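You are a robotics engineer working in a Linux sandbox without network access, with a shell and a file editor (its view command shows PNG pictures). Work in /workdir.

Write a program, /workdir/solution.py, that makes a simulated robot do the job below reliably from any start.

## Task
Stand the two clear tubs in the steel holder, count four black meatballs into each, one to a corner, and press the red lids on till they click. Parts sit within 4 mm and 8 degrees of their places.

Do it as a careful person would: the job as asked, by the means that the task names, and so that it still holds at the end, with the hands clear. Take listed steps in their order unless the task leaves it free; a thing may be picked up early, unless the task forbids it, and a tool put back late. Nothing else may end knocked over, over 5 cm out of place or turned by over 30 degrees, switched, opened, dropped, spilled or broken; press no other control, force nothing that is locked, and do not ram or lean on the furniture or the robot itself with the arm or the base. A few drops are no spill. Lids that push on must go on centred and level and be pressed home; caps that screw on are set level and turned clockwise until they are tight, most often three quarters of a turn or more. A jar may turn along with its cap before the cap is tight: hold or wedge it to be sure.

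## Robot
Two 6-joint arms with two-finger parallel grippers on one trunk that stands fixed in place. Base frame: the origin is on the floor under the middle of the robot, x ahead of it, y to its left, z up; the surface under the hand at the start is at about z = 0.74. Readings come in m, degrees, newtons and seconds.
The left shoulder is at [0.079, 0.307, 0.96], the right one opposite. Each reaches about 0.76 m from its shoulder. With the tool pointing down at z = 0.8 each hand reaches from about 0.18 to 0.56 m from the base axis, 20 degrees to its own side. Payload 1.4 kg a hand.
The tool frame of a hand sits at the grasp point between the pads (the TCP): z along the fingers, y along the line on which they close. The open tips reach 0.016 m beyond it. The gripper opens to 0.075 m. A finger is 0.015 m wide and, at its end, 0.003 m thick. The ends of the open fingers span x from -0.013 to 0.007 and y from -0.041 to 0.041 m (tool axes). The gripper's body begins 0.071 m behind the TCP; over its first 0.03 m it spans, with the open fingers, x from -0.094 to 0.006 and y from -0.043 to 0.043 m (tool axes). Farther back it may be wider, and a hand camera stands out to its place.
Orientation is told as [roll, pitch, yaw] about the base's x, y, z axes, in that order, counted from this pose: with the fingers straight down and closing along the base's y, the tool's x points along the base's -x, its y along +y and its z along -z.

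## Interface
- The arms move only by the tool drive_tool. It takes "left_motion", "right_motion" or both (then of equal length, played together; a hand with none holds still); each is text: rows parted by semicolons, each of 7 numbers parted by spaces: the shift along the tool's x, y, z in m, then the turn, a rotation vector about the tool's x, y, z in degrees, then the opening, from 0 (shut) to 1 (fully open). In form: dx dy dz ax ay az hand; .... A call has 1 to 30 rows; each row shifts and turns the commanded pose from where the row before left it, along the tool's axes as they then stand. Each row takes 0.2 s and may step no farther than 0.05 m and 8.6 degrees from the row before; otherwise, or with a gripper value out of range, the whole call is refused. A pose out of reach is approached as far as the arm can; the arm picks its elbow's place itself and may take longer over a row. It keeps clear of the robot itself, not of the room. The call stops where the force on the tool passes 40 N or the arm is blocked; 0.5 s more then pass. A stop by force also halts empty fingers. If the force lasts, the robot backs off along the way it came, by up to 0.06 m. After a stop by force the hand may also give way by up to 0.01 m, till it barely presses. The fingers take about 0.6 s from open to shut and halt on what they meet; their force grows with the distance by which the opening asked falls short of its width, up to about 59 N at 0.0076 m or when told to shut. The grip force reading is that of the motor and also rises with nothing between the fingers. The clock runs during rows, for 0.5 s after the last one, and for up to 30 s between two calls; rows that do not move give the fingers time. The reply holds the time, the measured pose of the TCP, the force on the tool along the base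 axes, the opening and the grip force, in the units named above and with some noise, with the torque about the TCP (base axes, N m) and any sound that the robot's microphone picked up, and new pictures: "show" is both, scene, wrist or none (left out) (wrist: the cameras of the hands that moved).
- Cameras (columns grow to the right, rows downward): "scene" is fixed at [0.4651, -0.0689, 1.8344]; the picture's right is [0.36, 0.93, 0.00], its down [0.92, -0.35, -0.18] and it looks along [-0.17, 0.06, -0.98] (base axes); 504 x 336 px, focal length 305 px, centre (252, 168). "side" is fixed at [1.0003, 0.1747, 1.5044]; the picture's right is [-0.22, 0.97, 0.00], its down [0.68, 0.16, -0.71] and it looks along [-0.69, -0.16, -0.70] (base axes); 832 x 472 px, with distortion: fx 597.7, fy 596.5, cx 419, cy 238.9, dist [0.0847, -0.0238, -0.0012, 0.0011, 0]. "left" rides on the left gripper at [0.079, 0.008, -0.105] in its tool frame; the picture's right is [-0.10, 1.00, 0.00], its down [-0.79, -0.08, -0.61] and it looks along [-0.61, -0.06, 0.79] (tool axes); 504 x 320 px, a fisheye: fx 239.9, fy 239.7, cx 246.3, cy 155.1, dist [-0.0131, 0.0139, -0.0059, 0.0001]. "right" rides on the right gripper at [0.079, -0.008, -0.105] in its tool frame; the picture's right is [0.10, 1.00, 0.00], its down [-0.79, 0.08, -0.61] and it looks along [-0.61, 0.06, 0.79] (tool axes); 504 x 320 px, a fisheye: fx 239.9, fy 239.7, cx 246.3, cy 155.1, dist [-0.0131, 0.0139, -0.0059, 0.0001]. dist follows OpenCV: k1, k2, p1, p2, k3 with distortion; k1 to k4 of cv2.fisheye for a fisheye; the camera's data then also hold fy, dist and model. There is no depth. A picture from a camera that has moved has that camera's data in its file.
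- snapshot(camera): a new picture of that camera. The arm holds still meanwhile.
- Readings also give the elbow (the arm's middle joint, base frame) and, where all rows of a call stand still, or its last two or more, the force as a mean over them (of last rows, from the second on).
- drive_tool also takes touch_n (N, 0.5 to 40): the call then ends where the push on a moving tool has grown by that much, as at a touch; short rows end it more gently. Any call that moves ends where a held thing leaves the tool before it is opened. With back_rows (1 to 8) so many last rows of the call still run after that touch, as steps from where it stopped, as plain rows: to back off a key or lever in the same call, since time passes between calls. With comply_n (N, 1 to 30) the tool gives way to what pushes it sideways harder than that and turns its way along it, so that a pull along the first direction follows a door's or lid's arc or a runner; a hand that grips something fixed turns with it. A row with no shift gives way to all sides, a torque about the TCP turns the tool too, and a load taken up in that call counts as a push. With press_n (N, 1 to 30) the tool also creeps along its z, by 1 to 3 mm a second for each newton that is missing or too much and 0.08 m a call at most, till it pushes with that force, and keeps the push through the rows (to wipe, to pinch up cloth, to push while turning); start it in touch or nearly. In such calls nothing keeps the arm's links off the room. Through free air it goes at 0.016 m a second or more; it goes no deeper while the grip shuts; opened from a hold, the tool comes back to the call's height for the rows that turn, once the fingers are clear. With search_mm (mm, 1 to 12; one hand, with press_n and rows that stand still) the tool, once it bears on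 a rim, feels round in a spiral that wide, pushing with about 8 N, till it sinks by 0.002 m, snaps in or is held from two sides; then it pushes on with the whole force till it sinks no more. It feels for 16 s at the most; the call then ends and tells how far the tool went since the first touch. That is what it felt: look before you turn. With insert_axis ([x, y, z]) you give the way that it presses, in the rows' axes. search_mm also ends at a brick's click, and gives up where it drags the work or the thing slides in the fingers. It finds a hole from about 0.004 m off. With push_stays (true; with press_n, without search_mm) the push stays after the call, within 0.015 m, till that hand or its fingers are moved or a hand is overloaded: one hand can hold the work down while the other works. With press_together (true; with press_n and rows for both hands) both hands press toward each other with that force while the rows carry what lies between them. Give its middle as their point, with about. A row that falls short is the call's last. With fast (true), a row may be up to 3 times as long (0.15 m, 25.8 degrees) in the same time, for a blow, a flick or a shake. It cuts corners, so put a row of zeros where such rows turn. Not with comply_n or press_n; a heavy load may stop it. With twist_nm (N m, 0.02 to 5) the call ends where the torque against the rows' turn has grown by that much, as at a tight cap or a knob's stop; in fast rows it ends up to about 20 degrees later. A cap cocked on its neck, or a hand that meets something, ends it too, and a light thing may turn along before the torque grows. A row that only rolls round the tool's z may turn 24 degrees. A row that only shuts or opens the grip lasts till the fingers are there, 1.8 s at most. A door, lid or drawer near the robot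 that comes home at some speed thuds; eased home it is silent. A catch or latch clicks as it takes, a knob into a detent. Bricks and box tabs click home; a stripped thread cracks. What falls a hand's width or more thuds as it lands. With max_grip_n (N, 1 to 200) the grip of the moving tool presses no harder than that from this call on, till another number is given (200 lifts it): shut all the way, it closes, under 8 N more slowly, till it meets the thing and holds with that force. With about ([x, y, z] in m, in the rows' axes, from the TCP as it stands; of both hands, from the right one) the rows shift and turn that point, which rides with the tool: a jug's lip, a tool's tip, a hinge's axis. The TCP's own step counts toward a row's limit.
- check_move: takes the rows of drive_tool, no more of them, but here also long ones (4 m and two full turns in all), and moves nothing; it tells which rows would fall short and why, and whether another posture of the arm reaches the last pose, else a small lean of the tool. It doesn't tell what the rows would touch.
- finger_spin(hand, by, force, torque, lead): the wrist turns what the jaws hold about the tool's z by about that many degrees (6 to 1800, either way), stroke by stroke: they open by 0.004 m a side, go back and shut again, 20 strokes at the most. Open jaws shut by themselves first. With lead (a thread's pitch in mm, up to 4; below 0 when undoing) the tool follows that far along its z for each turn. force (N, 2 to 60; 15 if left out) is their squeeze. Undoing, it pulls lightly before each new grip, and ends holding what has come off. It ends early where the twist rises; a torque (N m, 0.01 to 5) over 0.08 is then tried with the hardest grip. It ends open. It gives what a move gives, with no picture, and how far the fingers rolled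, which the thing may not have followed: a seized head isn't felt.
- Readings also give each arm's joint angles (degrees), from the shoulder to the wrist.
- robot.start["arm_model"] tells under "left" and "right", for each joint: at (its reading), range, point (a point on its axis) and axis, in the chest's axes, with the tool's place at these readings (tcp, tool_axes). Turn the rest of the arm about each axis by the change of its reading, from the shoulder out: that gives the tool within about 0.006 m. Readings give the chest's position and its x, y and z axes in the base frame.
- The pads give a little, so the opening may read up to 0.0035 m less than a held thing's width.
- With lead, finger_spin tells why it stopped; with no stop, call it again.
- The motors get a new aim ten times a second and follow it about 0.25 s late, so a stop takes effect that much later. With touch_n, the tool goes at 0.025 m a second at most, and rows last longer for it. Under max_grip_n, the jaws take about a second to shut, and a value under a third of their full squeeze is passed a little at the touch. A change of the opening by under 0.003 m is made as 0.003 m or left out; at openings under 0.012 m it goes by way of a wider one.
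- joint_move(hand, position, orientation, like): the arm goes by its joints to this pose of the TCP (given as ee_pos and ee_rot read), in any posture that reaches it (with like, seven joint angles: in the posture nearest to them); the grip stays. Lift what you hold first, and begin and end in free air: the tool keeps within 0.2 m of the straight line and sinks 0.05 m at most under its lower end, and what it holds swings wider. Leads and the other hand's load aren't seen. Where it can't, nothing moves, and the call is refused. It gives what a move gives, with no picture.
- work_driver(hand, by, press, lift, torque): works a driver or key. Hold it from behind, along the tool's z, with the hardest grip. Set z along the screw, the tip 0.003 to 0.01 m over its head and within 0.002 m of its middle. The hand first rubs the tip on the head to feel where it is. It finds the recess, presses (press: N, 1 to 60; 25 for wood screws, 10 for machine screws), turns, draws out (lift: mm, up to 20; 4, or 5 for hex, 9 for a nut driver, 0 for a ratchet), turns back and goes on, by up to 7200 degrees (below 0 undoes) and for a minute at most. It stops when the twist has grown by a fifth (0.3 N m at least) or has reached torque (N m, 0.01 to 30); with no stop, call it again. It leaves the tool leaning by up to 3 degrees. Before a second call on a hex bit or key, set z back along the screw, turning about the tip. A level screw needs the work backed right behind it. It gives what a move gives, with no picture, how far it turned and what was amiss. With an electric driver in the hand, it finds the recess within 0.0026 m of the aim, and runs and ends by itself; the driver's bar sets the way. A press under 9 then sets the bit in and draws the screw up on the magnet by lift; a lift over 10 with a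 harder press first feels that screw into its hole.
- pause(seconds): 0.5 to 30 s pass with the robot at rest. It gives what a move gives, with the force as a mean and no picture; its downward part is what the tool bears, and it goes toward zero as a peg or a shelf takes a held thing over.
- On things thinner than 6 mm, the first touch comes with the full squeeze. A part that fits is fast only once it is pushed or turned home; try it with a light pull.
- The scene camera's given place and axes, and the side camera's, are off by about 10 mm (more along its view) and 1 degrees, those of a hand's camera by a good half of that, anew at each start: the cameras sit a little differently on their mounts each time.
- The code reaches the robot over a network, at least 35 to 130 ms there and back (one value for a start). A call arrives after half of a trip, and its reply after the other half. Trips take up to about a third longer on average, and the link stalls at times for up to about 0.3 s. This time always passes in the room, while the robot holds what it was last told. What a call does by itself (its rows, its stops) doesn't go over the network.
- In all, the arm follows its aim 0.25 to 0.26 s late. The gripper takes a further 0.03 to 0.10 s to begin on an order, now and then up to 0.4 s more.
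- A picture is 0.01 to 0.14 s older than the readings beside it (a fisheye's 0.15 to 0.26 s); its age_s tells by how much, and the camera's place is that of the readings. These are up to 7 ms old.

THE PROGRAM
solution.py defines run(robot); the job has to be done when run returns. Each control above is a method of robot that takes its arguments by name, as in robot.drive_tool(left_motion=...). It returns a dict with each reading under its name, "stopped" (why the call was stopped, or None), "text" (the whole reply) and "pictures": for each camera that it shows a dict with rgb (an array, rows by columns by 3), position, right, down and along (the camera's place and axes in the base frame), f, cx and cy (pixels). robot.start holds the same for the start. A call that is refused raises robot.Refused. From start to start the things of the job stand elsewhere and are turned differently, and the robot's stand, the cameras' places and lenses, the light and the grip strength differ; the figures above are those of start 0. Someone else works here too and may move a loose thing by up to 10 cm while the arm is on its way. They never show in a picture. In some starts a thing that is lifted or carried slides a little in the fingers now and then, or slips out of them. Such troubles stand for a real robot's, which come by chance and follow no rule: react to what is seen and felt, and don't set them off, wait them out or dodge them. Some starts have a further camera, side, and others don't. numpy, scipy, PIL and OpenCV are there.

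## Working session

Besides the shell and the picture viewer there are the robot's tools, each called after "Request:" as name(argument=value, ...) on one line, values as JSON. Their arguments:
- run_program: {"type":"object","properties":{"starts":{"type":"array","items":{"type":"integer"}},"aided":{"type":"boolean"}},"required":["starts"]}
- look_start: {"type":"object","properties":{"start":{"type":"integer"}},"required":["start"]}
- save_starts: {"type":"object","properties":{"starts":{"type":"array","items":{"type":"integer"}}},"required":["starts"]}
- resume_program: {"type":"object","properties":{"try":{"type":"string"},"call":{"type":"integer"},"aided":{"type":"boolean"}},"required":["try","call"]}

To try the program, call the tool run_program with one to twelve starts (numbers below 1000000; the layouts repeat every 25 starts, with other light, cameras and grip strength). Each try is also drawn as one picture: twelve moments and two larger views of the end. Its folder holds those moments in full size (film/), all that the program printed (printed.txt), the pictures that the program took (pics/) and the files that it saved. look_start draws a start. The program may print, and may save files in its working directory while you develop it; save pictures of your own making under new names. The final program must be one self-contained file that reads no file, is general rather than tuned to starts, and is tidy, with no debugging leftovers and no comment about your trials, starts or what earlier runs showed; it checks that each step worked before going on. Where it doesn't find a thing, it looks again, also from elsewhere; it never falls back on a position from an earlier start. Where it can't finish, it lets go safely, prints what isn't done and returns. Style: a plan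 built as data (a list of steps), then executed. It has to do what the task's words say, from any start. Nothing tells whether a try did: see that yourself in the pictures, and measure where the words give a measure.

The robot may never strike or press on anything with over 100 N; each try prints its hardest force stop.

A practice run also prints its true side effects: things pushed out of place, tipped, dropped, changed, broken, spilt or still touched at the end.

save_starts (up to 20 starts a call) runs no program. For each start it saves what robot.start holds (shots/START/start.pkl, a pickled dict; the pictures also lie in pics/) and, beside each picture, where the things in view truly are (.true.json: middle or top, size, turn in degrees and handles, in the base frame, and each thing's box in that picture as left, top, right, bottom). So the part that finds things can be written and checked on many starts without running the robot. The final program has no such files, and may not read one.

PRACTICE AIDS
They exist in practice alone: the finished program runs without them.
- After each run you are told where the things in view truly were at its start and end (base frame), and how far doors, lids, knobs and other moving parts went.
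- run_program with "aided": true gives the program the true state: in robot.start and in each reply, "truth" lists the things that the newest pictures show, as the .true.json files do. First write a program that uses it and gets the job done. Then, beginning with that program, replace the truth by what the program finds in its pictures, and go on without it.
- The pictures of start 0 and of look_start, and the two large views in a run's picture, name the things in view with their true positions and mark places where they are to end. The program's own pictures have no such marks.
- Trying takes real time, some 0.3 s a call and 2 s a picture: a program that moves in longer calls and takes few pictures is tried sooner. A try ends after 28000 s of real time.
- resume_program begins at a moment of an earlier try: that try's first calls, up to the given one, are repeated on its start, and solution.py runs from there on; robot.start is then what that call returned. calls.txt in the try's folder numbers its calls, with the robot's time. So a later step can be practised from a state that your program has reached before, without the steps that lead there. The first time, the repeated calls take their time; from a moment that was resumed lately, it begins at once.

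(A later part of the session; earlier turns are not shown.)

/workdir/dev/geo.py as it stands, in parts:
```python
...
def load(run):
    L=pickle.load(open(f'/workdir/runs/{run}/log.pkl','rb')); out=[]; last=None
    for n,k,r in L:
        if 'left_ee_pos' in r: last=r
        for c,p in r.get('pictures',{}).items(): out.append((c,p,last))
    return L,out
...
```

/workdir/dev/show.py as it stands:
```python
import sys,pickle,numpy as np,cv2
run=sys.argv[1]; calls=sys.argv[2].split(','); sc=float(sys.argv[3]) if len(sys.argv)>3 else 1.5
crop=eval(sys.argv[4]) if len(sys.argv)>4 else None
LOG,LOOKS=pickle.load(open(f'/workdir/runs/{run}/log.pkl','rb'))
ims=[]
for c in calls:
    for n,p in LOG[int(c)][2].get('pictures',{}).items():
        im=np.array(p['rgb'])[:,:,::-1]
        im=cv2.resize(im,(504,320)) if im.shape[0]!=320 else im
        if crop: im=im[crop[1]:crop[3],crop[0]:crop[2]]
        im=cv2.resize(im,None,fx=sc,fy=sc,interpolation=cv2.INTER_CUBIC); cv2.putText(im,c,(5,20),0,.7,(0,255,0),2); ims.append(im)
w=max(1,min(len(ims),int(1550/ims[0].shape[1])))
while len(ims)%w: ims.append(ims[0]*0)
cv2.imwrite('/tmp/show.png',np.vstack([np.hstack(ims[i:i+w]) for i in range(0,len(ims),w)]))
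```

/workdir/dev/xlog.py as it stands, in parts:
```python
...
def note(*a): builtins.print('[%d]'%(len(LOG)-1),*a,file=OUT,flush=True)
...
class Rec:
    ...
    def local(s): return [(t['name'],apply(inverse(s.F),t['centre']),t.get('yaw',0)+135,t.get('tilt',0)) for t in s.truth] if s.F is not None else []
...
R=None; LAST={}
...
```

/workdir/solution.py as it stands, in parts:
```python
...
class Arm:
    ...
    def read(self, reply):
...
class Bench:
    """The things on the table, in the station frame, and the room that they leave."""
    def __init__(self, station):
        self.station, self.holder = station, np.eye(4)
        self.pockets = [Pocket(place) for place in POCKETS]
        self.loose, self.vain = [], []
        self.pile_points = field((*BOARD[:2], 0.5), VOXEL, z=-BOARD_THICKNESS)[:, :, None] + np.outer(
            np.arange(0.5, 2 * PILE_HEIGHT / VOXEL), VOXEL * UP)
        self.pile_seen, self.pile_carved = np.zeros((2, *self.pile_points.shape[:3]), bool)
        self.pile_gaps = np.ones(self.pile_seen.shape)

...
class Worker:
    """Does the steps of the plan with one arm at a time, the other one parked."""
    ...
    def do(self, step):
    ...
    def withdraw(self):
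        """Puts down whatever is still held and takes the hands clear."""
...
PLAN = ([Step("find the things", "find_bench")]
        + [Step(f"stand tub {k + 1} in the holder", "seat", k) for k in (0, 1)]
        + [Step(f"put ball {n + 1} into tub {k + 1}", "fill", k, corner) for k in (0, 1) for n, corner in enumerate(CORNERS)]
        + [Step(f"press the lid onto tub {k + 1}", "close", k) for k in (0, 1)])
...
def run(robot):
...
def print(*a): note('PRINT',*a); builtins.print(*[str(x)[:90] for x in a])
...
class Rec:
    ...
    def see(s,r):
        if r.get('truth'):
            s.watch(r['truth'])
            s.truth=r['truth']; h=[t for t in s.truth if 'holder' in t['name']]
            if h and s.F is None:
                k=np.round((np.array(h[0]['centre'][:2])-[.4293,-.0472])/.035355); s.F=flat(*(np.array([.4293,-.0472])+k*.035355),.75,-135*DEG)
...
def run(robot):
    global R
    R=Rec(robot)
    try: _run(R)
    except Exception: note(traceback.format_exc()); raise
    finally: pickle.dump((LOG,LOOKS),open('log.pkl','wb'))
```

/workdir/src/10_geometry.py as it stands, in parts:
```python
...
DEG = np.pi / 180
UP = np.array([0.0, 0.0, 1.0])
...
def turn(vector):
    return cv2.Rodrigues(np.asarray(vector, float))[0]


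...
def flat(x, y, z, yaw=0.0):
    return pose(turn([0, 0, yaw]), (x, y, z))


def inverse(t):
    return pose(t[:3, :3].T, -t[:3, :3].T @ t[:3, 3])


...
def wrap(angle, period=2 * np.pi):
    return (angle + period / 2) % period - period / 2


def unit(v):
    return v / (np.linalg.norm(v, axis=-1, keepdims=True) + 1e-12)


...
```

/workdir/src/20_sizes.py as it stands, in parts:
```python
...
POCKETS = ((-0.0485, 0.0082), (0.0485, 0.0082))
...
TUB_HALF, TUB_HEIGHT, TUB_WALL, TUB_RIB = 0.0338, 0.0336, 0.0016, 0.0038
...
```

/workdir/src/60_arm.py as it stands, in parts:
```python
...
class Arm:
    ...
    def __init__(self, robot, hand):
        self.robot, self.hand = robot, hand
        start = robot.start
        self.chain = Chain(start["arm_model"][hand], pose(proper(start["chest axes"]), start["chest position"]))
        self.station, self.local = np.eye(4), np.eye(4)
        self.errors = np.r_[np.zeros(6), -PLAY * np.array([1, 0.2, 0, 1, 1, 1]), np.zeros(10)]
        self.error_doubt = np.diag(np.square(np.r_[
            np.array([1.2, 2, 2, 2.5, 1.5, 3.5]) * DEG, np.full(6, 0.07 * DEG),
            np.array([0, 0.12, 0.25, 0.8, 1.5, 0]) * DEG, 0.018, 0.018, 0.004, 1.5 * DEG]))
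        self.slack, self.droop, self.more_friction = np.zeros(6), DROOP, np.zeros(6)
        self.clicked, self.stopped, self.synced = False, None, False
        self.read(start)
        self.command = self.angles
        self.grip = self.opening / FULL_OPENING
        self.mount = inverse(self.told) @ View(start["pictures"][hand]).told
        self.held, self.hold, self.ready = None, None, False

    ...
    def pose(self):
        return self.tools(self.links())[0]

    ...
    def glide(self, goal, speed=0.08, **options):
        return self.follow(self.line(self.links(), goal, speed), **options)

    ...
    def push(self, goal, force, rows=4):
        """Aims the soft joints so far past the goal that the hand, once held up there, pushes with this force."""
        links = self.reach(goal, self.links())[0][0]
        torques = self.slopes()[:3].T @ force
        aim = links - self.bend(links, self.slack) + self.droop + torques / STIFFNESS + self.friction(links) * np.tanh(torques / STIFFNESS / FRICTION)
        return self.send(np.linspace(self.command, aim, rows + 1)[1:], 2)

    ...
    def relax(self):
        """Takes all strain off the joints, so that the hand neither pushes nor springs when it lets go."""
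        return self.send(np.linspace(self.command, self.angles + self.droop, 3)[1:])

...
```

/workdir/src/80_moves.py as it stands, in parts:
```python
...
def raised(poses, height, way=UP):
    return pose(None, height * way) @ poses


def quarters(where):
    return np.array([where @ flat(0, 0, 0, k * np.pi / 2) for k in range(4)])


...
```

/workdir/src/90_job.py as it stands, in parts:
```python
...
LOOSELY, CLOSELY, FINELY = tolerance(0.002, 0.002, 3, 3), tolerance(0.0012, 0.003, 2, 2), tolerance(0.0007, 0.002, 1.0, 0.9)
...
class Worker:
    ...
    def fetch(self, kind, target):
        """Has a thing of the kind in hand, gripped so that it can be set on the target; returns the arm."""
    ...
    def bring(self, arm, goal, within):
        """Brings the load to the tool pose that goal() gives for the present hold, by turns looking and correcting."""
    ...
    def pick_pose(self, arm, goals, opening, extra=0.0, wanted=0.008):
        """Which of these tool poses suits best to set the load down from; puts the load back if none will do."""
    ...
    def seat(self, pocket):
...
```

View /tmp/show.png

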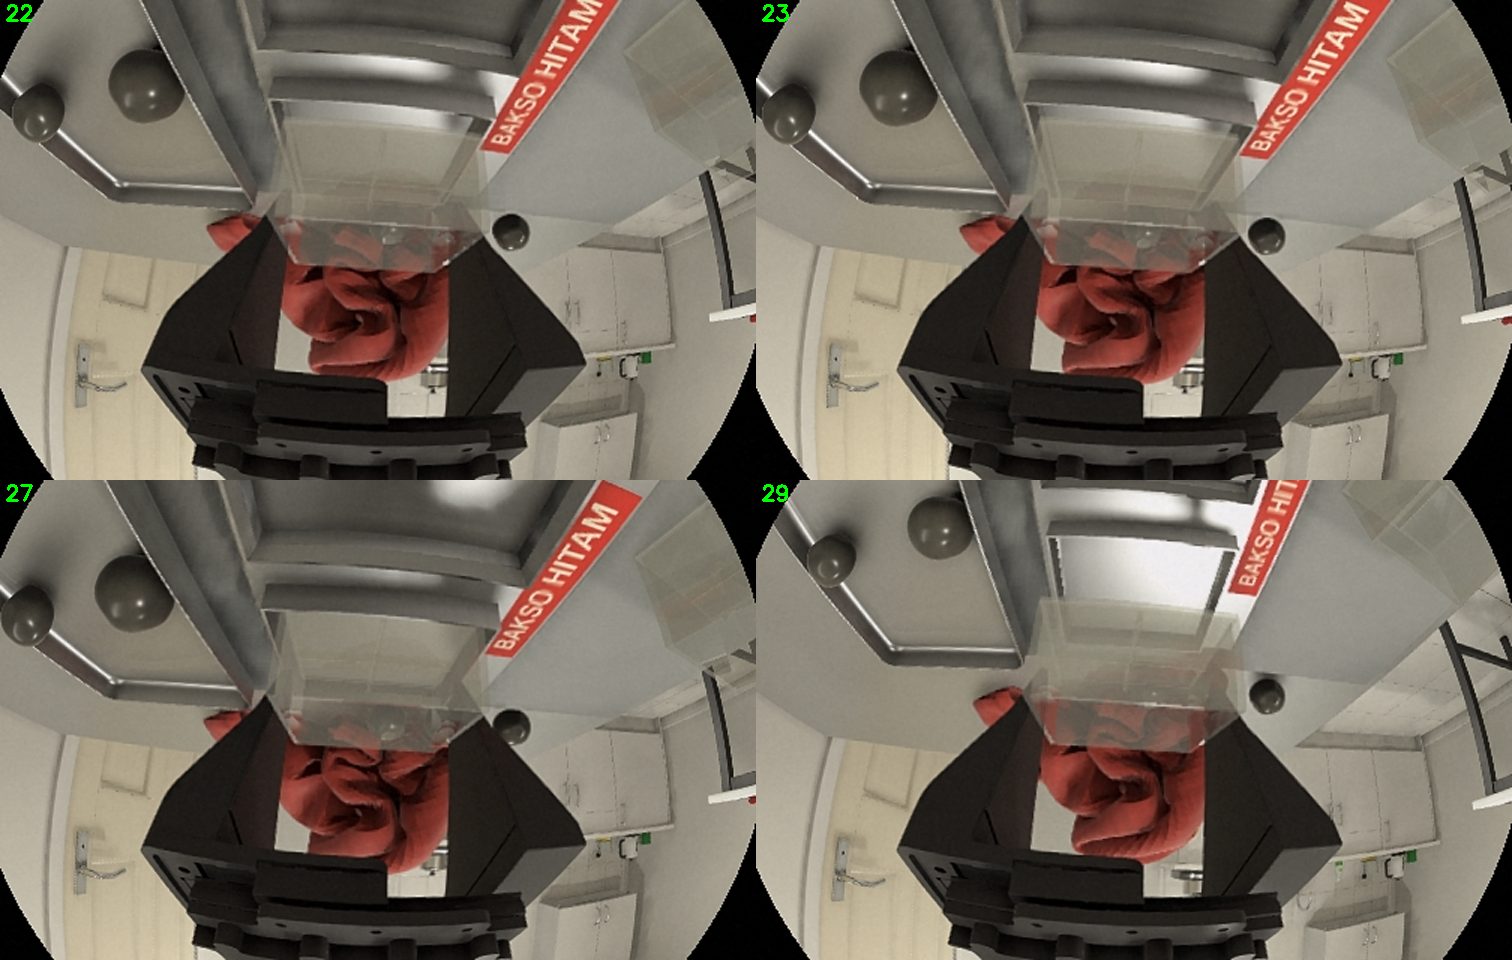

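```bash
cd /workdir; cat dev/smoke.py dev/ed.py; head -5 runs/012_start102/calls.txt; sed -n 163,166p runs/012_start102/calls.txt | cut -c1-150; cat src/30_view.py
```

```text
# replays the nearest logged reply: only to shake out Python errors
import sys,pickle,glob,runpy,os,numpy as np
from scipy.spatial.transform import Rotation as Ro
LOG=pickle.load(open(glob.glob('/workdir/runs/'+sys.argv[1])[0]+'/log.pkl','rb'))[0]; N=int(sys.argv[2])
D=np.diag([-1.,1,-1])
def T(r,h): return np.array(r[h+'_ee_pos']),Ro.from_euler('xyz',r[h+'_ee_rot'],degrees=True).as_matrix()@D
class Done(BaseException): pass
class Robot:
    class Refused(Exception): pass
    start=LOG[0][2]; n=0
    def __init__(s): s.c={h:T(s.start,h) for h in('left','right')}; s.L={h:[(T(r,h),r) for n,k,r in LOG[:185] if h+'_motion' in k] for h in s.c}; s.w={'left':.075,'right':.075}
    def joint_move(s,hand,position,orientation,like):
        s.c[hand]=np.array(position),Ro.from_euler('xyz',orientation,degrees=True).as_matrix()@D; return s.start
    def snapshot(s,camera): return [r for n,k,r in LOG if n=='snapshot' and k['camera']==camera][0]
    def drive_tool(s,**k):
        s.n+=1
        if s.n>N: raise Done
        h='left' if 'left_motion' in k else 'right'; p,R=s.c[h]
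        for row in k[h+'_motion'].split(';'):
            v=np.array(row.split(),float); assert np.isfinite(v).all() and np.linalg.norm(v[:3])<=.05 and np.linalg.norm(v[3:6])<=8.6; p=p+R@v[:3]; R=R@Ro.from_rotvec(v[3:6],degrees=True).as_matrix()
        s.c[h]=p,R
        C=[x for x in s.L[h] if 'show' not in k or h in x[1]['pictures']] or [((p,R),s.start)]
        t,r=min(C,key=lambda x:np.linalg.norm(x[0][0]-p)+.03*np.linalg.norm(x[0][1]-R)+abs(x[1][h+'_gripper_width']-v[6]*.075)*(1 if v[6] else 0)+(0.03*(x[1][h+'_grasp_force']<3) if not v[6] else 0))
        return dict(r,stopped=None)
os.makedirs('/tmp/smoke',exist_ok=True); os.chdir('/tmp/smoke')
try: runpy.run_path('/workdir/solution.py')['run'](Robot())
except Done: print('cut')
def sub(f,a,b,n=1):
    f='/workdir/'+f; s=open(f).read(); assert s.count(a)>=1,(f,a); assert n==0 or s.count(a)==n,(f,a,s.count(a)); open(f,'w').write(s.replace(a,b))
def between(f,a,b,new):
    f='/workdir/'+f; s=open(f).read(); i=s.index(a); j=s.index(b,i) if b else len(s); open(f,'w').write(s[:i]+new+s[j:])
ARM,BENCH,MOVES,JOB,FIND,MODELS,SIZES,XLOG='src/60_arm.py','src/70_bench.py','src/80_moves.py','src/90_job.py','src/50_find.py','src/40_models.py','src/20_sizes.py','dev/xlog.py'
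1 1.3 s joint_move
2 4.1 s drive_tool
3 4.9 s joint_move
4 8.5 s drive_tool
5 8.5 s snapshot
163 456.1 s drive_tool
164 460.1 s drive_tool
165 463.4 s drive_tool
166 466.8 s drive_tool
# ---------------------------------------------------------------- pictures

class View:
    """One picture: its lens, the image channels that the fits use, and where the camera is believed to be."""

    def __init__(self, picture):
        self.focal = np.array([picture["f"], picture.get("fy", picture["f"])], float)
        self.centre = np.array([picture["cx"], picture["cy"]], float) - 0.5
        self.dist = np.array(picture.get("dist", np.zeros(5)), float)
        self.fisheye = picture.get("model") == "fisheye"
        self.told = pose(proper([picture["right"], picture["down"], picture["along"]]), picture["position"])
        self.pose = self.told
        self.doubt = spread(0.012, 0.02, 1.3, 1.3)
        rgb = np.asarray(picture["rgb"], np.float32)
        grey = rgb[(rgb.min(2) > 0.6 * rgb.max(2)) & (rgb.min(2) > 40) & (rgb.max(2) < 245)]
        cast = np.median(grey / grey.mean(1, keepdims=True), 0) if len(grey) else np.ones(3, np.float32)
        self.rgb = rgb / cast
        logs = np.log(self.rgb + 16)
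        self.light, self.value = self.rgb.mean(2), self.rgb.max(2)
        self.red = self.rgb[..., 0] - self.rgb[..., 1:].mean(2)
        self.tint = (logs[..., 0] + logs[..., 1]) / 2 - logs[..., 2]
        height, width = self.light.shape
        self.grid = np.stack(np.meshgrid(np.arange(width), np.arange(height)), -1).astype(float)
        self.lens = np.ones((height, width), np.float32)
        if self.fisheye:
            rim = cv2.blur(self.value, (3, 3)) < 9
            rim &= np.linalg.norm(self.grid - self.centre, axis=-1) > 0.9 * self.focal[0]
            self.lens[ndimage.binary_dilation(rim, iterations=5)] = 0
        self.free = self.lens

    @property
    def eye(self):
        return self.pose[:3, 3]

    def pixels(self, points):
        """Pixels of points given in the camera's frame."""
        xy, z, k = points[..., :2], points[..., 2:], self.dist
        if self.fisheye:
            radius = np.linalg.norm(xy, axis=-1, keepdims=True) + 1e-12
            angle = np.arctan2(radius, z)
            a2 = np.minimum(angle, 1.4) ** 2
            plane = xy / radius * angle * (1 + a2 * (k[0] + a2 * (k[1] + a2 * (k[2] + a2 * k[3]))))
        else:
            plane = xy / np.maximum(z, 1e-3)
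            r2 = np.minimum((plane ** 2).sum(-1, keepdims=True), 1.5)
            slant = plane @ k[[3, 2]]
            plane = plane * (1 + r2 * (k[0] + r2 * (k[1] + r2 * k[4])) + 2 * slant[..., None]) + r2 * k[[3, 2]]
        return plane * self.focal + self.centre

    def project(self, points):
        return self.pixels(apply(inverse(self.pose), points))

    def rays(self, pixels):
        """Unit rays through pixels, in the camera's frame."""
        def undistorted(uv):
            plane = (uv - self.centre) / self.focal
            if not self.fisheye:
                return unit(np.concatenate([plane, np.ones_like(plane[..., :1])], -1))
            angle = np.linalg.norm(plane, axis=-1, keepdims=True)
            return np.concatenate([unit(plane) * np.sin(angle), np.cos(angle)], -1)

        guess = pixels = np.asarray(pixels, float)
        for _ in range(4):
            guess = guess + pixels - self.pixels(undistorted(guess))
        return undistorted(guess)

    def on_plane(self, pixels, z):
        rays = self.rays(pixels) @ self.pose[:3, :3].T
        return self.eye + rays * (z - self.eye[2]) / np.minimum(rays[..., 2:], -1e-3)

    @staticmethod
    def sample(image, pixels):
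        rows = np.asarray(pixels, np.float32).reshape(-1, 2)
        padded = np.zeros((-(-len(rows) // 256) * 256, 2), np.float32)
        padded[:len(rows)] = np.clip(rows, -9, 9999)
        got = cv2.remap(image, padded.reshape(-1, 256, 2), None, cv2.INTER_LINEAR)
        return got.reshape(len(padded), -1)[:len(rows)].reshape(np.shape(pixels)[:-1] + image.shape[2:])

    def sees(self, points):
        return self.sample(self.free, self.project(points)) > 0.99


# ---------------------------------------------------------------- fitting edge models to a picture

# An edge runs from a to b. Its cue names how it shows; inside is a point on the side where the cue is high.
Edge = namedtuple("Edge", "a b cue inside weight", defaults=(None, 1.0))
Fit = namedtuple("Fit", "pose doubt info pull support count score")

# cue: image channel, profile, sign (0: either way round), the contrast that counts as half sure
CUES = {"step": ("light", "slope", 0, 0.10), "red": ("red", "slope", 1, 0.15), "dark": ("value", "slope", -1, 0.15),
        "tint": ("tint", "slope", 1, 0.02), "dim": ("light", "slope", 0, 0.04), "line": ("light", "ridge", 1, 0.03),
        "rib": ("tint", "ridge", 1, 0.008)}
PROFILE_STEP = 0.5


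def ring(corners, cue, inside=None, weight=1.0):
    return [Edge(a, b, cue, inside, weight) for a, b in zip(corners, np.roll(corners, -1, 0))]


def box_outline(low, high, eye, cue, weight=1.0):
    """The edges that make the silhouette of a box seen from eye."""
    ends, middle, edges = np.array([low, high], float), (np.array(low) + high) / 2, []
    facing = np.array([eye < ends[0], eye > ends[1]])
    for axis, i, j in itertools.product(range(3), (0, 1), (0, 1)):
        u, v = (axis + 1) % 3, (axis + 2) % 3
        if facing[i, u] != facing[j, v]:
            line = ends.copy()
            line[:, u], line[:, v] = ends[i, u], ends[j, v]
            edges.append(Edge(line[0], line[1], cue, middle, weight))
    return edges


def hidden(points, eye, boxes):
    """Which points lie behind any of the boxes (frame, low, high), seen from eye."""
    out = np.zeros(points.shape[:-1], bool)
    for frame, low, high in boxes:
        back = inverse(frame)
        start = apply(back, points)
        way = apply(back, eye) - start + 1e-12
        near, far = (np.add(low, 2e-4) - start) / way, (np.subtract(high, 2e-4) - start) / way
        leave = np.maximum(near, far).min(-1)
        out |= (np.minimum(near, far).max(-1) < leave) & (leave > 0)
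    return out


def cut_up(view, edges, seen, boxes, mask):
    """Cuts edges into pieces of some 14 pixels; returns the clear pieces' points and the edge of each."""
    pieces, owners = [], []
    for index, edge in enumerate(edges):
        line = view.pixels(apply(seen, np.linspace(edge.a, edge.b, 3)))
        length = min(np.linalg.norm(np.diff(line, axis=0), axis=1).sum(), 420)
        if length > 7:
            count = max(1, round(length / 14))
            along = np.linspace(2 / length, 1 - 2 / length, 7 * count).reshape(count, 7, 1)
            pieces.append(edge.a + along * (np.array(edge.b) - edge.a))
            owners += [index] * count
    if not pieces:
        return np.zeros((0, 7, 3)), np.zeros(0, int)
    pieces = np.concatenate(pieces)
    clear = view.sample(mask, view.pixels(apply(seen, pieces))) > 0.99
    clear &= ~hidden(pieces, inverse(seen)[:3, 3], boxes)
    keep = clear.all(1)
    return pieces[keep], np.array(owners)[keep]


def edge_peaks(view, edges, pieces, owners, seen, doubt, mask):
    """For each piece: how a small motion shifts it across itself, and where and how strongly its cue shows nearby."""
    uv = view.pixels(apply(seen, pieces))
    middle = pieces[:, 3]
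    normal = unit(uv[:, -1] - uv[:, 0]) @ np.array([[0, 1.0], [-1, 0]])
    inside = np.array([p if edges[o].inside is None else edges[o].inside for p, o in zip(middle, owners)])
    towards = view.pixels(apply(seen, middle + 0.05 * (inside - middle))) - uv[:, 3]
    normal *= np.where((towards * normal).sum(1) < 0, -1, 1)[:, None]
    motions = np.concatenate([np.broadcast_to(np.eye(3), (len(middle), 3, 3)), np.cross(np.eye(3), middle[:, None])], 1)
    moved = view.pixels(apply(seen, middle[:, None] + 1e-5 * motions)) - uv[:, 3:4]
    slope = (moved * normal[:, None]).sum(-1) / 1e-5
    reach = np.clip(3 * np.sqrt(np.einsum("ni,ij,nj->n", slope, doubt, slope)), 0, 28) + 2.5
    offsets = np.arange(-np.ceil(reach.max()) - 3, np.ceil(reach.max()) + 3.1, PROFILE_STEP)
    spots = uv[:, :, None] + offsets[:, None] * normal[:, None, None]
    usable = ndimage.minimum_filter1d(view.sample(mask, spots).min(1), 7, axis=1) > 0.5
    usable &= np.abs(offsets) <= reach[:, None]
    response = np.zeros(usable.shape)
    cues = np.array([edges[o].cue for o in owners])
    for cue in set(cues):
        channel, profile, sign, half = CUES[cue]
        across = view.sample(getattr(view, channel), spots[cues == cue]).mean(1)
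        if profile == "slope":
            found = 6.5 * ndimage.gaussian_filter1d(across, 1.5 if channel in ("light", "value") else 2.0, axis=1, order=1)
        else:
            found = ndimage.gaussian_filter1d(across, 1.2, axis=1) - ndimage.gaussian_filter1d(across, 5.0, axis=1)
        if channel != "tint":
            found /= ndimage.uniform_filter1d(view.sample(view.light, spots[cues == cue, 3]), 15, axis=1) + 25
        response[cues == cue] = (found * sign if sign else np.abs(found)) / half
    left, mid, right = response[:, :-2], response[:, 1:-1], response[:, 2:]
    height = np.where((mid > left) & (mid >= right) & usable[:, 1:-1], np.maximum(mid, 0), 0)
    where = offsets[1:-1] + PROFILE_STEP * (left - right) / np.minimum(2 * (left - 2 * mid + right), -1e-9)
    best = np.argsort(-height, axis=1)[:, :5]
    height, where = np.take_along_axis(height, best, 1), np.take_along_axis(where, best, 1)
    strength = height ** 2 / (1 + height ** 2) * (0.4 + 0.6 * height / (height[:, :1] + 1e-9))
    return slope, np.where(height > 0, where, 0), strength


def best_motion(slope, where, strength, weight, doubt, home, tries):
    """The likeliest small motion, by annealed soft matching from many starting points drawn from the prior."""
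    prior = np.linalg.inv(doubt)
    motion = home + np.random.default_rng(0).standard_normal((tries, 6)) @ np.linalg.cholesky(doubt).T
    motion[0] = 0
    outer = (slope[:, :, None] * slope[:, None]).reshape(-1, 36)
    for blur in (4.0, 3.0, 2.2, 1.6, 1.2, 0.9, 0.7, 0.7, 0.7)[0 if tries > 1 else 4:]:
        match = 12 * strength * np.exp(-0.5 * ((where - (motion @ slope.T)[..., None]) / blur) ** 2)
        total = match.sum(-1)
        share = match / (1 + total[..., None]) * weight[:, None] / blur ** 2
        info, pull = (share.sum(-1) @ outer).reshape(-1, 6, 6), (share * where).sum(-1) @ slope
        score = np.log1p(total) @ weight - 0.5 * np.einsum("si,ij,sj->s", motion - home, prior, motion - home)
        motion = np.linalg.solve(info + prior, (pull + prior @ home)[..., None])[..., 0]
    best = score.argmax()
    support = np.average(total[best] / (1 + total[best]), weights=weight)
    return motion[best], info[best], pull[best], support, score[best]


def fit_edges(view, model, seen, doubt, boxes=(), mask=None, tries=60):
    """Fits a rigid model to a picture.

    model(eye) lists its edges, seen is its guessed pose in the camera's frame and doubt the covariance of that
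    guess, in the model's axes. The result's info and pull are what the picture alone says of a motion from the guess.
    """
    mask = view.free if mask is None else mask
    now, window, fit = seen, doubt, Fit(seen, doubt, np.zeros((6, 6)), np.zeros(6), 0.0, 0, 0.0)
    for starts in (tries, tries // 4 + 1, 1):
        edges = model(inverse(now)[:3, 3])
        pieces, owners = cut_up(view, edges, now, boxes, mask)
        if len(pieces) < 3:
            break
        weight = np.array([edges[o].weight for o in owners])
        peaks = edge_peaks(view, edges, pieces, owners, now, window, mask)
        gone = six_of(inverse(seen) @ now)
        motion, info, pull, support, score = best_motion(*peaks, weight, doubt, -gone, starts)
        now = now @ nudge(motion)
        after = np.linalg.inv(np.linalg.inv(doubt) + info)
        window = after * 4 + window / 8
        fit = Fit(now, after, info, pull + info @ gone, support, len(pieces), score)
    return fit
```

```bash
cd /workdir; cat > dev/state.py <<'E'
# python dev/state.py <run> <call> : replays the run offline up to the first step/attempt start at that call, writes /tmp/state.py (embeds the state)
import sys,pickle,glob,os,types,zlib,base64,numpy as np
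d=glob.glob('/workdir/runs/'+sys.argv[1])[0]; N=int(sys.argv[2])
LOG=pickle.load(open(d+'/log.pkl','rb'))[0]
os.makedirs('/tmp/smoke',exist_ok=True); os.chdir('/tmp/smoke')
M=types.ModuleType('oldsol'); sys.modules['oldsol']=M; exec(compile(open(d+'/solution.py').read(),'old','exec'),M.__dict__)
class Done(BaseException): pass
class Robot:
    class Refused(Exception): pass
    start=LOG[0][2]; n=0
    def __getattr__(s,name):
        def f(**k):
            s.n+=1; assert LOG[s.n][0]==name,(s.n,name); assert s.n<=N,'passed'
            return LOG[s.n][2]
        return f
r=Robot(); old=M.Worker.state
def state(w,step):
    if r.n==N:
        S=dict(arms=[{k:v for k,v in a.__dict__.items() if k not in('robot','reply','chain')} for a in w.arms],active=w.arms.index(w.active) if w.active else None,
               bench={k:(v.astype(np.float16) if k=='pile_gaps' else v) for k,v in w.bench.__dict__.items() if k!='pile_points'},worker={k:v for k,v in w.__dict__.items() if k not in('robot','arms','active','bench')},
               start={k:v for k,v in LOG[0][2].items() if k!='pictures'},cams=list(LOG[0][2]['pictures']))
        open('/tmp/state.py','w').write('\nSTATE=%r\n'%base64.b64encode(zlib.compress(pickle.dumps(S),9)).decode()); print('saved before',step.text); raise Done
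    return old(w,step)
M.Worker.state=state
try: M.run(r)
except Done: pass
E
cat > dev/xresume.py <<'E'

import zlib,base64,io
class _U(pickle.Unpickler):
    def find_class(s,m,n): return globals()[n] if m=='oldsol' else super().find_class(m,n)
def restore(robot):
    S=_U(io.BytesIO(zlib.decompress(base64.b64decode(STATE)))).load(); now=robot.start
    fake=dict(rgb=np.zeros((8,8,3)),f=100,cx=4,cy=4,right=[1,0,0],down=[0,1,0],along=[0,0,1],position=[0,0,0])
    robot.start=dict(S['start'],pictures={c:fake for c in S['cams']}); robot.see(robot.start); robot.see(now)
    w=Worker(robot); w.__dict__.update(S['worker']); w.bench=Bench(S['bench']['station']); w.bench.__dict__.update(S['bench']); w.bench.pile_gaps=w.bench.pile_gaps.astype(float)
    for a,d in zip(w.arms,S['arms']): a.__dict__.update(d); a.read(now)
    w.active=None if S['active'] is None else w.arms[S['active']]
    return w
def _run(robot):
    w=restore(robot)
    if 'experiment' in globals(): return experiment(w)
    for step in PLAN: w.do(step)
    w.withdraw()
    for step in PLAN:
        if not w.state(step)[0]: print("not done:", step.text)
E
time OMP_NUM_THREADS=1 python dev/state.py 012_start102 163 | tail -1; ls -la /tmp/state.py; cp /tmp/state.py /tmp/state_102_163.py
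```

```text
saved before put ball 4 into tub 2
-rw-r--r-- 1 agent agent 479222 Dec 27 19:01 /tmp/state.py
real	2m18.033s
user	2m13.636s
sys	0m5.689s
```

```bash
cd /workdir; cat > dev/xlid.py <<'E'

def experiment(w):
    pocket=w.bench.pockets[0]; rng=np.random.default_rng(1)
    arm=w.fetch("lid",pocket.rim())
    def rel():
        L=R.local(); p=pocket.tub.pose[:3,3]
        lid=min([t for t in L if 'lid' in t[0]],key=lambda t:np.linalg.norm(t[1]-p)); tub=min([t for t in L if 'portion' in t[0]],key=lambda t:np.linalg.norm(t[1]-p))
        return '%s z%.0f y%d t%d|%s t%d F%s'%(((lid[1]-tub[1])[:2]*1e3),lid[1][2]*1e3-12.3-41.2,wrap(lid[2]-tub[2],90),lid[3],(tub[1][:2]-POCKETS[0])*1e3,tub[3],arm.force.round().astype(int))
    for trial in range(24):
        variant=trial%3
        tilt,h,far={0:(7,.0015,-.0035),1:(7,-.0005,-.0045),2:(5,.0005,-.003)}[variant]
        rim=w.bench.seat(pocket)@flat(*rng.uniform(-.0007,.0007,2),TUB_HEIGHT+rng.uniform(-.0007,.0007),rng.uniform(-.5,.5)*DEG)
        way=np.r_[rng.choice([-1,1],2),0]
        ends=quarters(rim); end=ends[w.pick_pose(arm,ends@inverse(arm.hold),.042)]
        def goal(shift,tilt,height): return rim@pose(turn(tilt*DEG*unit(np.cross(UP,way))),shift*way+height*UP)@inverse(rim)@end@inverse(arm.hold)
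        try:
            w.bring(arm,lambda:goal(.004,tilt,.010),CLOSELY*[1,1,.6,.7,.7,.45]); a=rel()
            w.glide(arm,goal(.004,tilt,h),.03,free=False); b=rel()
            w.glide(arm,goal(far,tilt,h),.02,free=False); c=rel()
            w.glide(arm,goal(far-.0005,0,-.005),.015,free=False); d=rel()
            arm.push(goal(far+.001,0,-.005),-7*UP); e=rel()
            note('TRIAL',trial,variant,way[:2].astype(int),'\n   ',a,'\n   ',b,'\n   ',c,'\n   ',d,'\n   ',e,arm.clicked)
            if arm.clicked: break
            arm.relax(); w.glide(arm,raised(arm.pose,.02),.04)
        except Setback as s: note('TRIAL setback',s)
E
sed -i 's/self.grip = self.opening \/ FULL_OPENING/self.grip = min(self.opening \/ FULL_OPENING, 1.0)/' src/60_arm.py
dev/mk dev/xlog.py /tmp/state_102_163.py dev/xresume.py dev/xlid.py
```

```text
(no output)
```

Request:
resume_program(try="012_start102", call=163, aided=true)

```text
start 102: the program ran to its end; ended at 750 s after 178 calls; force stops 0; side effects: po lid1 is still touched; picture: runs/013_start102/film.png
truly, at the start (base frame, m): portion tub middle [0.431, 0.109, 0.767], turned -141.0 degrees; boiled meatball middle [0.569, -0.066, 0.764], turned -20.0 degrees; boiled meatball middle [0.445, -0.264, 0.763], turned -174.0 degrees; boiled meatball middle [0.495, -0.134, 0.764], turned -97.0 degrees; boiled meatball middle [0.459, -0.17, 0.764], turned -42.0 degrees; portion tub middle [0.289, 0.033, 0.767], turned 158.0 degrees; boiled meatball middle [0.623, -0.095, 0.764], turned -103.0 degrees; boiled meatball middle [0.563, -0.131, 0.764], turned 78.0 degrees; boiled meatball middle [0.528, -0.168, 0.764], turned -167.0 degrees; boiled meatball middle [0.494, -0.201, 0.764], turned -33.0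 degrees; tub lid middle [0.257, -0.104, 0.762], turned -135.0 degrees; tub lid middle [0.349, -0.196, 0.762], turned -135.0 degrees; tub holder middle [0.429, -0.047, 0.759], turned -135.0 degrees; grey work board middle [0.407, -0.081, 0.753], turned -135.0 degrees; red t-shirt middle [0.632, 0.148, 0.784], its own corners (two of the hem, then the upper outer ends) [[0.572, 0.076, 0.743], [0.626, 0.169, 0.742], [0.667, 0.0, 0.752], [0.541, 0.141, 0.741]], the middle of its top edge [0.733, 0.203, 0.745], 12% lying open
truly, at the end (base frame, m): portion tub middle [0.401, -0.087, 0.775], turned -134.0 degrees; boiled meatball middle [0.399, -0.068, 0.773], turned -5.0 degrees; boiled meatball middle [0.464, -0.04, 0.773], turned -130.0 degrees; boiled meatball middle [0.489, -0.019, 0.773], turned -140.0 degrees; boiled meatball middle [0.424, -0.088, 0.773], turned -37.0 degrees; portion tub middle [0.467, -0.019, 0.775], turned -135.0 degrees; boiled meatball middle [0.402, -0.109, 0.773], turned -101.0 degrees; boiled meatball middle [0.38, -0.088, 0.773], turned 91.0 degrees; boiled meatball middle [0.447, -0.018, 0.773], turned -140.0 degrees; boiled meatball middle [0.467, 0.001, 0.773], turned -46.0 degrees; tub lid middle [0.256, -0.104, 0.762], turned -135.0 degrees; tub lid middle [0.469, -0.013, 0.843], turned -135.0 degrees; tub holder middle [0.429, -0.047, 0.759], turned -135.0 degrees; grey work board middle [0.406, -0.081, 0.753], turned -135.0 degrees; red t-shirt middle [0.632, 0.148, 0.784], its own corners (two of the hem, then the upper outer ends) [[0.572, 0.076, 0.743], [0.626, 0.169, 0.742], [0.667, 0.0, 0.752], [0.541, 0.141, 0.741]], the middle of its top edge [0.733, 0.203, 0.745], 12% lying open
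```

```bash
cd /workdir; grep -A5 TRIAL runs/013_start102/notes.txt | grep -v "^--" | grep -E "TRIAL|^    " | sed 's/  */ /g' | paste -d'#' - - - - - - | cut -c1-330
```

```text
[7] TRIAL setback the holder is not where it was seen#[40] TRIAL setback the hand does not settle on its place#[48] TRIAL 2 2 [-1 -1] # [-4.2 -1.4] z6 y0 t5|[ 1.9 -1.5] t0 F[-5 1 0] # [-5.7 -1.4] z1 y0 t5|[ 1.9 -1.5] t0 F[-6 2 1] # [-1.4 0. ] z-1 y0 t5|[2.6 0.6] t0 F[-7 0 0] 
 [-0.7 0.7] z-4 y0 t1|[2.6 0.6] t0 F[-6 1 0] # [0. 0.] z-4 y0 t1|[2.6 0.6] t0 F[ 0 -1 9] False#[58] TRIAL 3 0 [ 1 -1] # [ 2.8 -5.7] z9 y0 t7|[2.6 0.6] t0 F[1 1 1] # [ 2.8 -4.2] z1 y0 t7|[2.6 0.6] t0 F[0 0 5] # [ 0.7 -0.7] z-0 y0 t7|[1.2 0.6] t0 F[ 5 -2 0] 
 [0. 0.] z-4 y0 t0|[-0.2 0.6] t0 F[ 6 -3 0] # [0. 0.] z-5 y0 t0|[-0.2 0.6] t0 F[-4 1 13] False#[66] TRIAL 4 1 [1 1] # [6.4 4.9] z9 y0 t8|[-0.2 0.6] t0 F[1 0 2] # [7.8 4.9] z1 y0 t7|[-0.2 0.6] t0 F[1 2 6] # [4.9 4.9] z1 y0 t6|[ 0.5 -0.1] t0 F[ 6 -1 2] 
 [-0.7 -0.7] z-4 y0 t0|[ 0.5 -1.5] t0 F[4 1 2] # [-0.7 -0.7] z-5 y0 t0|[ 0.5 -1.5] t0 F[-1 0 13] False#[69] TRIAL setback the holder is not where it was seen#[69] TRIAL setback a pose on the way is out of reach#[102] TRIAL setback the hand does not settle on its place#[102] TRIAL setback a pose on the way is out of reach
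[103] TRIAL setback the holder is not where it was seen#[104] TRIAL setback the holder is not where it was seen#[116] TRIAL 11 2 [-1 -1] # [-7.1 -1.4] z10 y0 t4|[ 1.9 -1.5] t0 F[-3 2 -1] # [-6.4 -2.1] z1 y0 t5|[ 1.9 -1.5] t0 F[ 5 0 -1] # [-1.4 0. ] z2 y1 t5|[2.6 0.6] t0 F[-6 0 0] 
 [-0.7 0.7] z-4 y1 t1|[2.6 0.6] t0 F[-6 1 -1] # [-0.7 0.7] z-4 y1 t1|[2.6 0.6] t0 F[ 2 -2 7] False#[118] TRIAL setback a pose on the way is out of reach#[128] TRIAL 13 1 [1 1] # [3.5 4.9] z9 y0 t8|[2.6 0.6] t0 F[ 1 -1 0] # [3.5 6.4] z1 y0 t7|[ 1.9 -0.1] t0 F[0 0 3] 
 [0. 2.8] z1 y0 t7|[ 0.5 -1.5] t0 F[6 0 0] # [0. 1.4] z1 y0 t1|[-0.2 -2.2] t4 F[7 0 2] # [-0.7 3.5] z-3 y0 t6|[ 0.5 -1.5] t0 F[ 2 1 12] False#[137] TRIAL 14 2 [1 1] # [5.7 7.1] z9 y0 t5|[ 0.5 -1.5] t0 F[ 1 0 -2] # [4.9 7.8] z3 y0 t5|[ 0.5 -1.5] t0 F[0 1 1] 
 [0. 2.8] z2 y0 t5|[ 0.5 -1.5] t0 F[5 0 0] # [-0.7 0.7] z-4 y0 t1|[ 0.5 -1.5] t0 F[4 0 0] # [-0.7 0.7] z-4 y0 t0|[ 0.5 -1.5] t0 F[ 1 0 10] False#[139] TRIAL setback a pose on the way is out of reach#[145] TRIAL 16 1 [1 1] # [5.7 7.1] z10 y0 t8|[ 0.5 -1.5] t0 F[-1 -1 1] 
 [4.9 7.8] z2 y-1 t8|[ 0.5 -1.5] t0 F[ 0 -1 1] # [0. 1.4] z-0 y-1 t7|[ 0.5 -1.5] t0 F[6 1 0] # [-0.7 -0.7] z-4 y-1 t0|[ 0.5 -1.5] t0 F[7 0 0] # [-0.7 -0.7] z-5 y-1 t0|[ 0.5 -1.5] t0 F[-3 1 13] False#[153] TRIAL 17 2 [ 1 -1] # [ 4.2 -1.4] z9 y0 t5|[ 0.5 -1.5] t0 F[0 0 1] 
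 [ 2.8 -2.8] z2 y0 t5|[ 0.5 -1.5] t0 F[0 0 2] # [ 0.7 -0.7] z-1 y0 t5|[-0.2 0.6] t0 F[ 4 -1 0] # [0. 0.] z-4 y0 t1|[-0.2 0.6] t0 F[5 0 0] # [0. 0.] z-5 y0 t1|[-0.2 0.6] t0 F[ 3 -1 12] False#[161] TRIAL 18 0 [ 1 -1] # [ 4.9 -4.9] z9 y0 t7|[-0.2 0.6] t0 F[-1 0 2] 
 [ 7.1 -5.7] z1 y0 t7|[-0.2 0.6] t0 F[ 0 -1 3] # [ 0.7 -0.7] z1 y0 t7|[-0.2 0.6] t0 F[ 5 -3 0] # [0. 0.] z-4 y0 t1|[-0.2 0.6] t0 F[ 6 -2 0] # [0. 0.] z-5 y0 t1|[-0.2 0.6] t0 F[ 1 -1 11] False#[163] TRIAL setback a pose on the way is out of reach#[174] TRIAL 20 2 [-1 1] 
 [-3.5 4.9] z9 y0 t6|[-0.2 0.6] t0 F[-2 0 1] # [-4.9 6.4] z3 y0 t5|[-0.2 0.6] t0 F[-5 2 1] # [0. 1.4] z3 y1 t5|[ 1.2 -0.8] t0 F[-5 1 -1] # [0.7 0.7] z-4 y0 t1|[ 1.9 -1.5] t0 F[-5 2 0] # [0.7 0.7] z-4 y0 t1|[ 1.9 -1.5] t0 F[ 4 -1 7] False#[177] TRIAL setback the holder is not where it was seen
[177] TRIAL setback a pose on the way is out of reach#[178] TRIAL setback the holder is not where it was seen####
```

```bash
cd /workdir; grep -E "^\[(6|7|8|9|1[0-9]|39|40|68|69|70|71|72|7[3-9])\]" runs/013_start102/notes.txt | cut -c1-190 | head -40;  python dev/show.py 013_start102 7,8,69,103 1.5
```

```text
[6]   glide [-2.2  1.4  1.3  0.1  0.4  0. ] F [ 0.4  0.5 -2. ]
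[7]   travel 1 [-65, 4, 95] [ 0.  -0.4  0.2  2.5  0.2  0.2]
[7] look r UNPLACED local [0. 0. 0. 0. 0. 0.] held err [-12.6   3.4  14. ] yaw 0.4 tilt 5.9/8 in [ 2.4 -0.1 27.1]
[7] TRIAL setback the holder is not where it was seen
[8]   travel 1 [-68, 8, 96] [ 0.   0.  -0.4  3.5 -0.2  0.1]
[8] look r 0.82/148 local [-1.9  2.4 -2.2 -0.   0.3 -0.1] held err [-1.3 -1.1  0.3] yaw -0.4 tilt 6.7/7 in [ 2.7 -0.1 27. ]
[9]   glide [-4.5  0.4  7.6  0.4  1.3  0.1] F [-0.9 -0.1  0.4]
[9] look r 0.81/161 local [-1.7  2.4 -2.3 -0.1  0.1 -0.2] held err [-0.3 -0.9  1. ] yaw -0.2 tilt 7.8/8 in [ 2.6 -0.1 26.7]
[16]   trim 7 False [14.2 -3.4 -1.3 -0.1 -3.1 -0.2]
[17] look r 0.85/161 local [-1.7  3.8 -3.6 -0.1  0.3 -0.1] held err [-1.4 -0.3  0.9] yaw 0.0 tilt 5.5/6 in [ 2.6 -0.1 26.7]
[40]   trim 7 False [ 9.  -2.1  4.2 -0.1 -1.7 -0. ]
[40] TRIAL setback the hand does not settle on its place
[68]   glide [-2.3  1.3  3.2  0.2  0.7 -0.1] F [-0.8  0.4 -2.3]
[69]   travel 1 [-80, 26, 99] [ 0.1  1.1 -1.6  7.4  0.  -0.1]
[69] look r UNPLACED local [0. 0. 0. 0. 0. 0.] held err [-25.2   7.5  29. ] yaw 0.5 tilt 3.7/4 in [ 2.8  0.  26.8]
[69] TRIAL setback the holder is not where it was seen
[69] TRIAL setback a pose on the way is out of reach
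[70]   travel 1 [-68, 6, 99] [-0.   0.5 -0.6  3.6  0.3  0.1]
[70] look r 0.85/145 local [-2.5  1.  -1.2  0.2  0.2 -0. ] held err [-1.3 -1.7  0.8] yaw -0.3 tilt 5.8/6 in [ 2.6 -0.  26.9]
[71]   glide [-3.8  0.3  7.2  0.2  1.1  0.2] F [-1.3 -0.4  1.2]
[71] look r 0.80/161 local [-0.9  1.4 -1.5 -0.1  0.2 -0.1] held err [-0.8 -1.   0.5] yaw -0.3 tilt 7.9/8 in [ 2.7 -0.1 26.7]
[78]   trim 7 False [14.3 -3.2 -1.2 -0.2 -2.8  0.1]
[79] look r 0.84/158 local [-1.6  2.1 -0.9  0.1  0.3 -0.1] held err [-0.9 -0.5 -0.1] yaw -0.5 tilt 5.4/5 in [ 2.7 -0.1 26.7]
```

View /tmp/show.png

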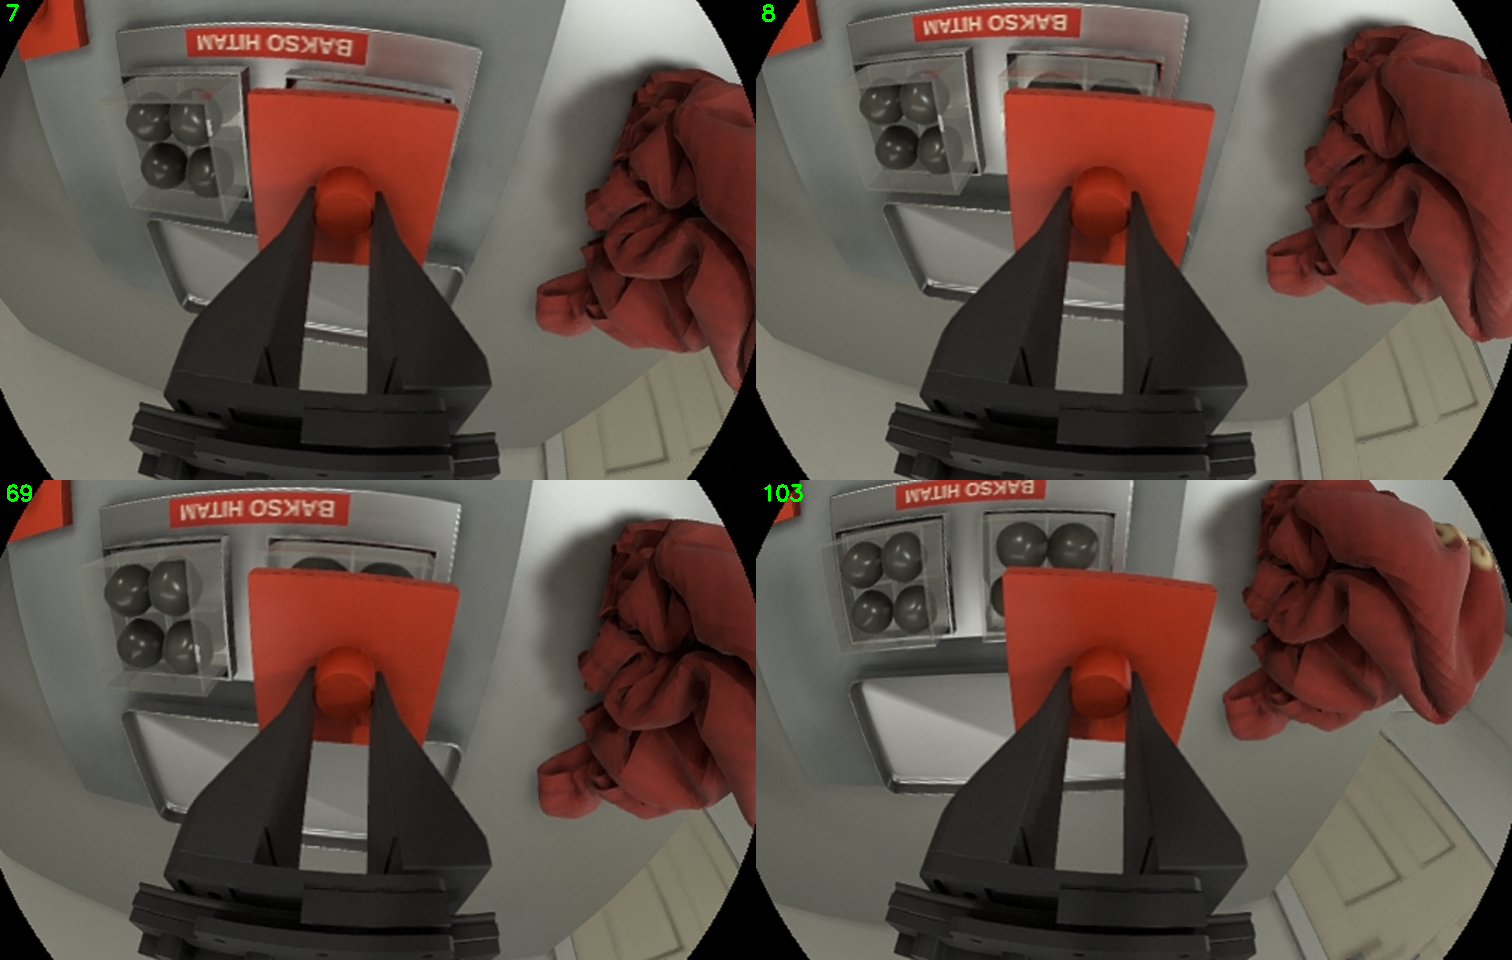

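```bash
cd /workdir; python - <<'E'
import pickle,numpy as np
np.set_printoptions(precision=1,suppress=True,linewidth=220)
LOG,LOOKS=pickle.load(open('runs/013_start102/log.pkl','rb'))
L0=pickle.load(open('runs/012_start102/log.pkl','rb'))[0]
print(np.array(L0[0][2]['arm_model']['right']['range']).T)
for i in (5,6,7,8,9,10,11,12,16,68,69,70):
    n,k,r=LOG[i]; T=[t['centre'] for t in r.get('truth',[]) if 'lid' in t['name'] and t['centre'][2]>.765]
    print(i,n,len(k.get('right_motion','').split(';')),'t%.1f'%r['clock'],r['right_joint angles'],np.array(r['right_ee_pos'])*1e3,r['right_ee_rot'],T,r['stopped'], r['pictures'].get('right',{}).get('age_s'))
print(LOG[69][2]['text'])
E
```

```text
[[-148.  -88.    0.    2.  -88.    2. -118.]
 [ 173.  118.    0.  175.   88.  178.  118.]]
5 drive_tool 2 t470.6 [12.0, 27.0, 0.0, 121.6, 28.5, 87.5, 55.7] [ 350.  -193.9  777.9] [3.7, 0.4, -43.6] [] None 0.214
6 drive_tool 6 t472.7 [12.5, 21.3, 0.0, 119.7, 36.5, 87.5, 55.7] [ 345.6 -191.8  813.7] [3.5, 0.7, -43.1] [[0.345, -0.195, 0.797]] None None
7 drive_tool 12 t476.0 [33.0, 66.9, 0.0, 31.0, 79.9, 94.4, 76.1] [473.3   4.2 846.4] [1.1, -4.8, -43.2] [[0.466, -0.011, 0.816]] None 0.198
8 drive_tool 5 t478.3 [32.4, 67.1, 0.0, 30.2, 79.7, 94.8, 76.4] [480.3   1.1 847.1] [1.8, -5.4, -44.2] [[0.479, -0.007, 0.828]] None 0.228
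9 drive_tool 6 t480.4 [32.0, 69.1, 0.0, 32.0, 80.6, 93.5, 75.6] [467.5  -7.1 823.7] [-2.5, -3.0, -43.5] [[0.466, -0.016, 0.805]] None 0.221
10 drive_tool 4 t482.0 [32.0, 68.7, 0.0, 29.5, 79.1, 93.3, 75.7] [481.2   2.  837.7] [1.8, -3.8, -43.8] [[0.48, -0.007, 0.818]] None None
11 drive_tool 4 t483.4 [31.9, 69.4, 0.0, 31.7, 80.1, 93.1, 75.7] [469.5  -5.4 823.3] [-1.9, -2.7, -43.7] [[0.468, -0.014, 0.804]] None None
12 drive_tool 4 t484.8 [31.9, 68.6, 0.0, 28.4, 78.6, 93.1, 75.6] [487.    5.3 843.3] [3.4, -4.1, -44.0] [[0.485, -0.003, 0.823]] None None
16 drive_tool 5 t491.1 [31.9, 70.1, 0.0, 27.8, 79.2, 93.4, 75.3] [484.4   2.6 833.1] [2.0, -4.0, -43.6] [[0.481, -0.006, 0.812]] None None
68 drive_tool 6 t572.6 [29.9, 58.4, 0.0, 50.5, 68.0, 87.8, 72.9] [466.2 -10.9 837.2] [3.6, 1.2, -43.0] [[0.467, -0.018, 0.816]] None None
69 drive_tool 5 t574.5 [27.8, 69.2, 0.0, 27.0, 77.7, 85.0, 71.7] [501.3  -4.6 851.1] [7.4, 2.7, -43.5] [[0.478, -0.02, 0.804]] None 0.208
70 drive_tool 7 t577.2 [32.7, 67.0, 0.0, 29.1, 80.4, 93.7, 76.1] [478.2   6.2 854.3] [2.5, -4.5, -43.6] [[0.478, -0.004, 0.832]] None 0.23
clock: 574.5
left_ee_pos: [0.2519, 0.4563, 1.0254]
left_ee_rot: [-0.4, 0.8, 79.4]
left_wrist_force: [0.4, 0.7, -0.3]
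left_mean force: [-0.27, 0.19, -0.26]
left_wrist_torque: [-0.03, -0.03, -0.01]
left_gripper_width: 0.075
left_grasp_force: 0.1
left_joint angles: [-45.4, 3.4, 0.0, 90.9, 86.2, 89.2, 34.0]
left_elbow: [0.085, 0.3251, 1.224]
right_ee_pos: [0.5013, -0.0046, 0.8511]
right_ee_rot: [7.4, 2.7, -43.5]
right_wrist_force: [-6.8, -3.2, 1.4]
right_mean force: [-5.29, -2.1, 0.15]
right_wrist_torque: [0.05, -0.29, -0.03]
right_gripper_width: 0.0208
right_grasp_force: 27.1
right_joint angles: [27.8, 69.2, 0.0, 27.0, 77.7, 85.0, 71.7]
right_elbow: [0.296, -0.176, 1.054]
right joints allow a turn about the tool's z of: [40.0, 0.0]
chest position: [-0.0002, -0.0, 0.96]
chest axes: [[1.0, 0.0, 0.0001], [0.0, 1.0, 0.0], [-0.0001, 0.0, 1.0]]
```

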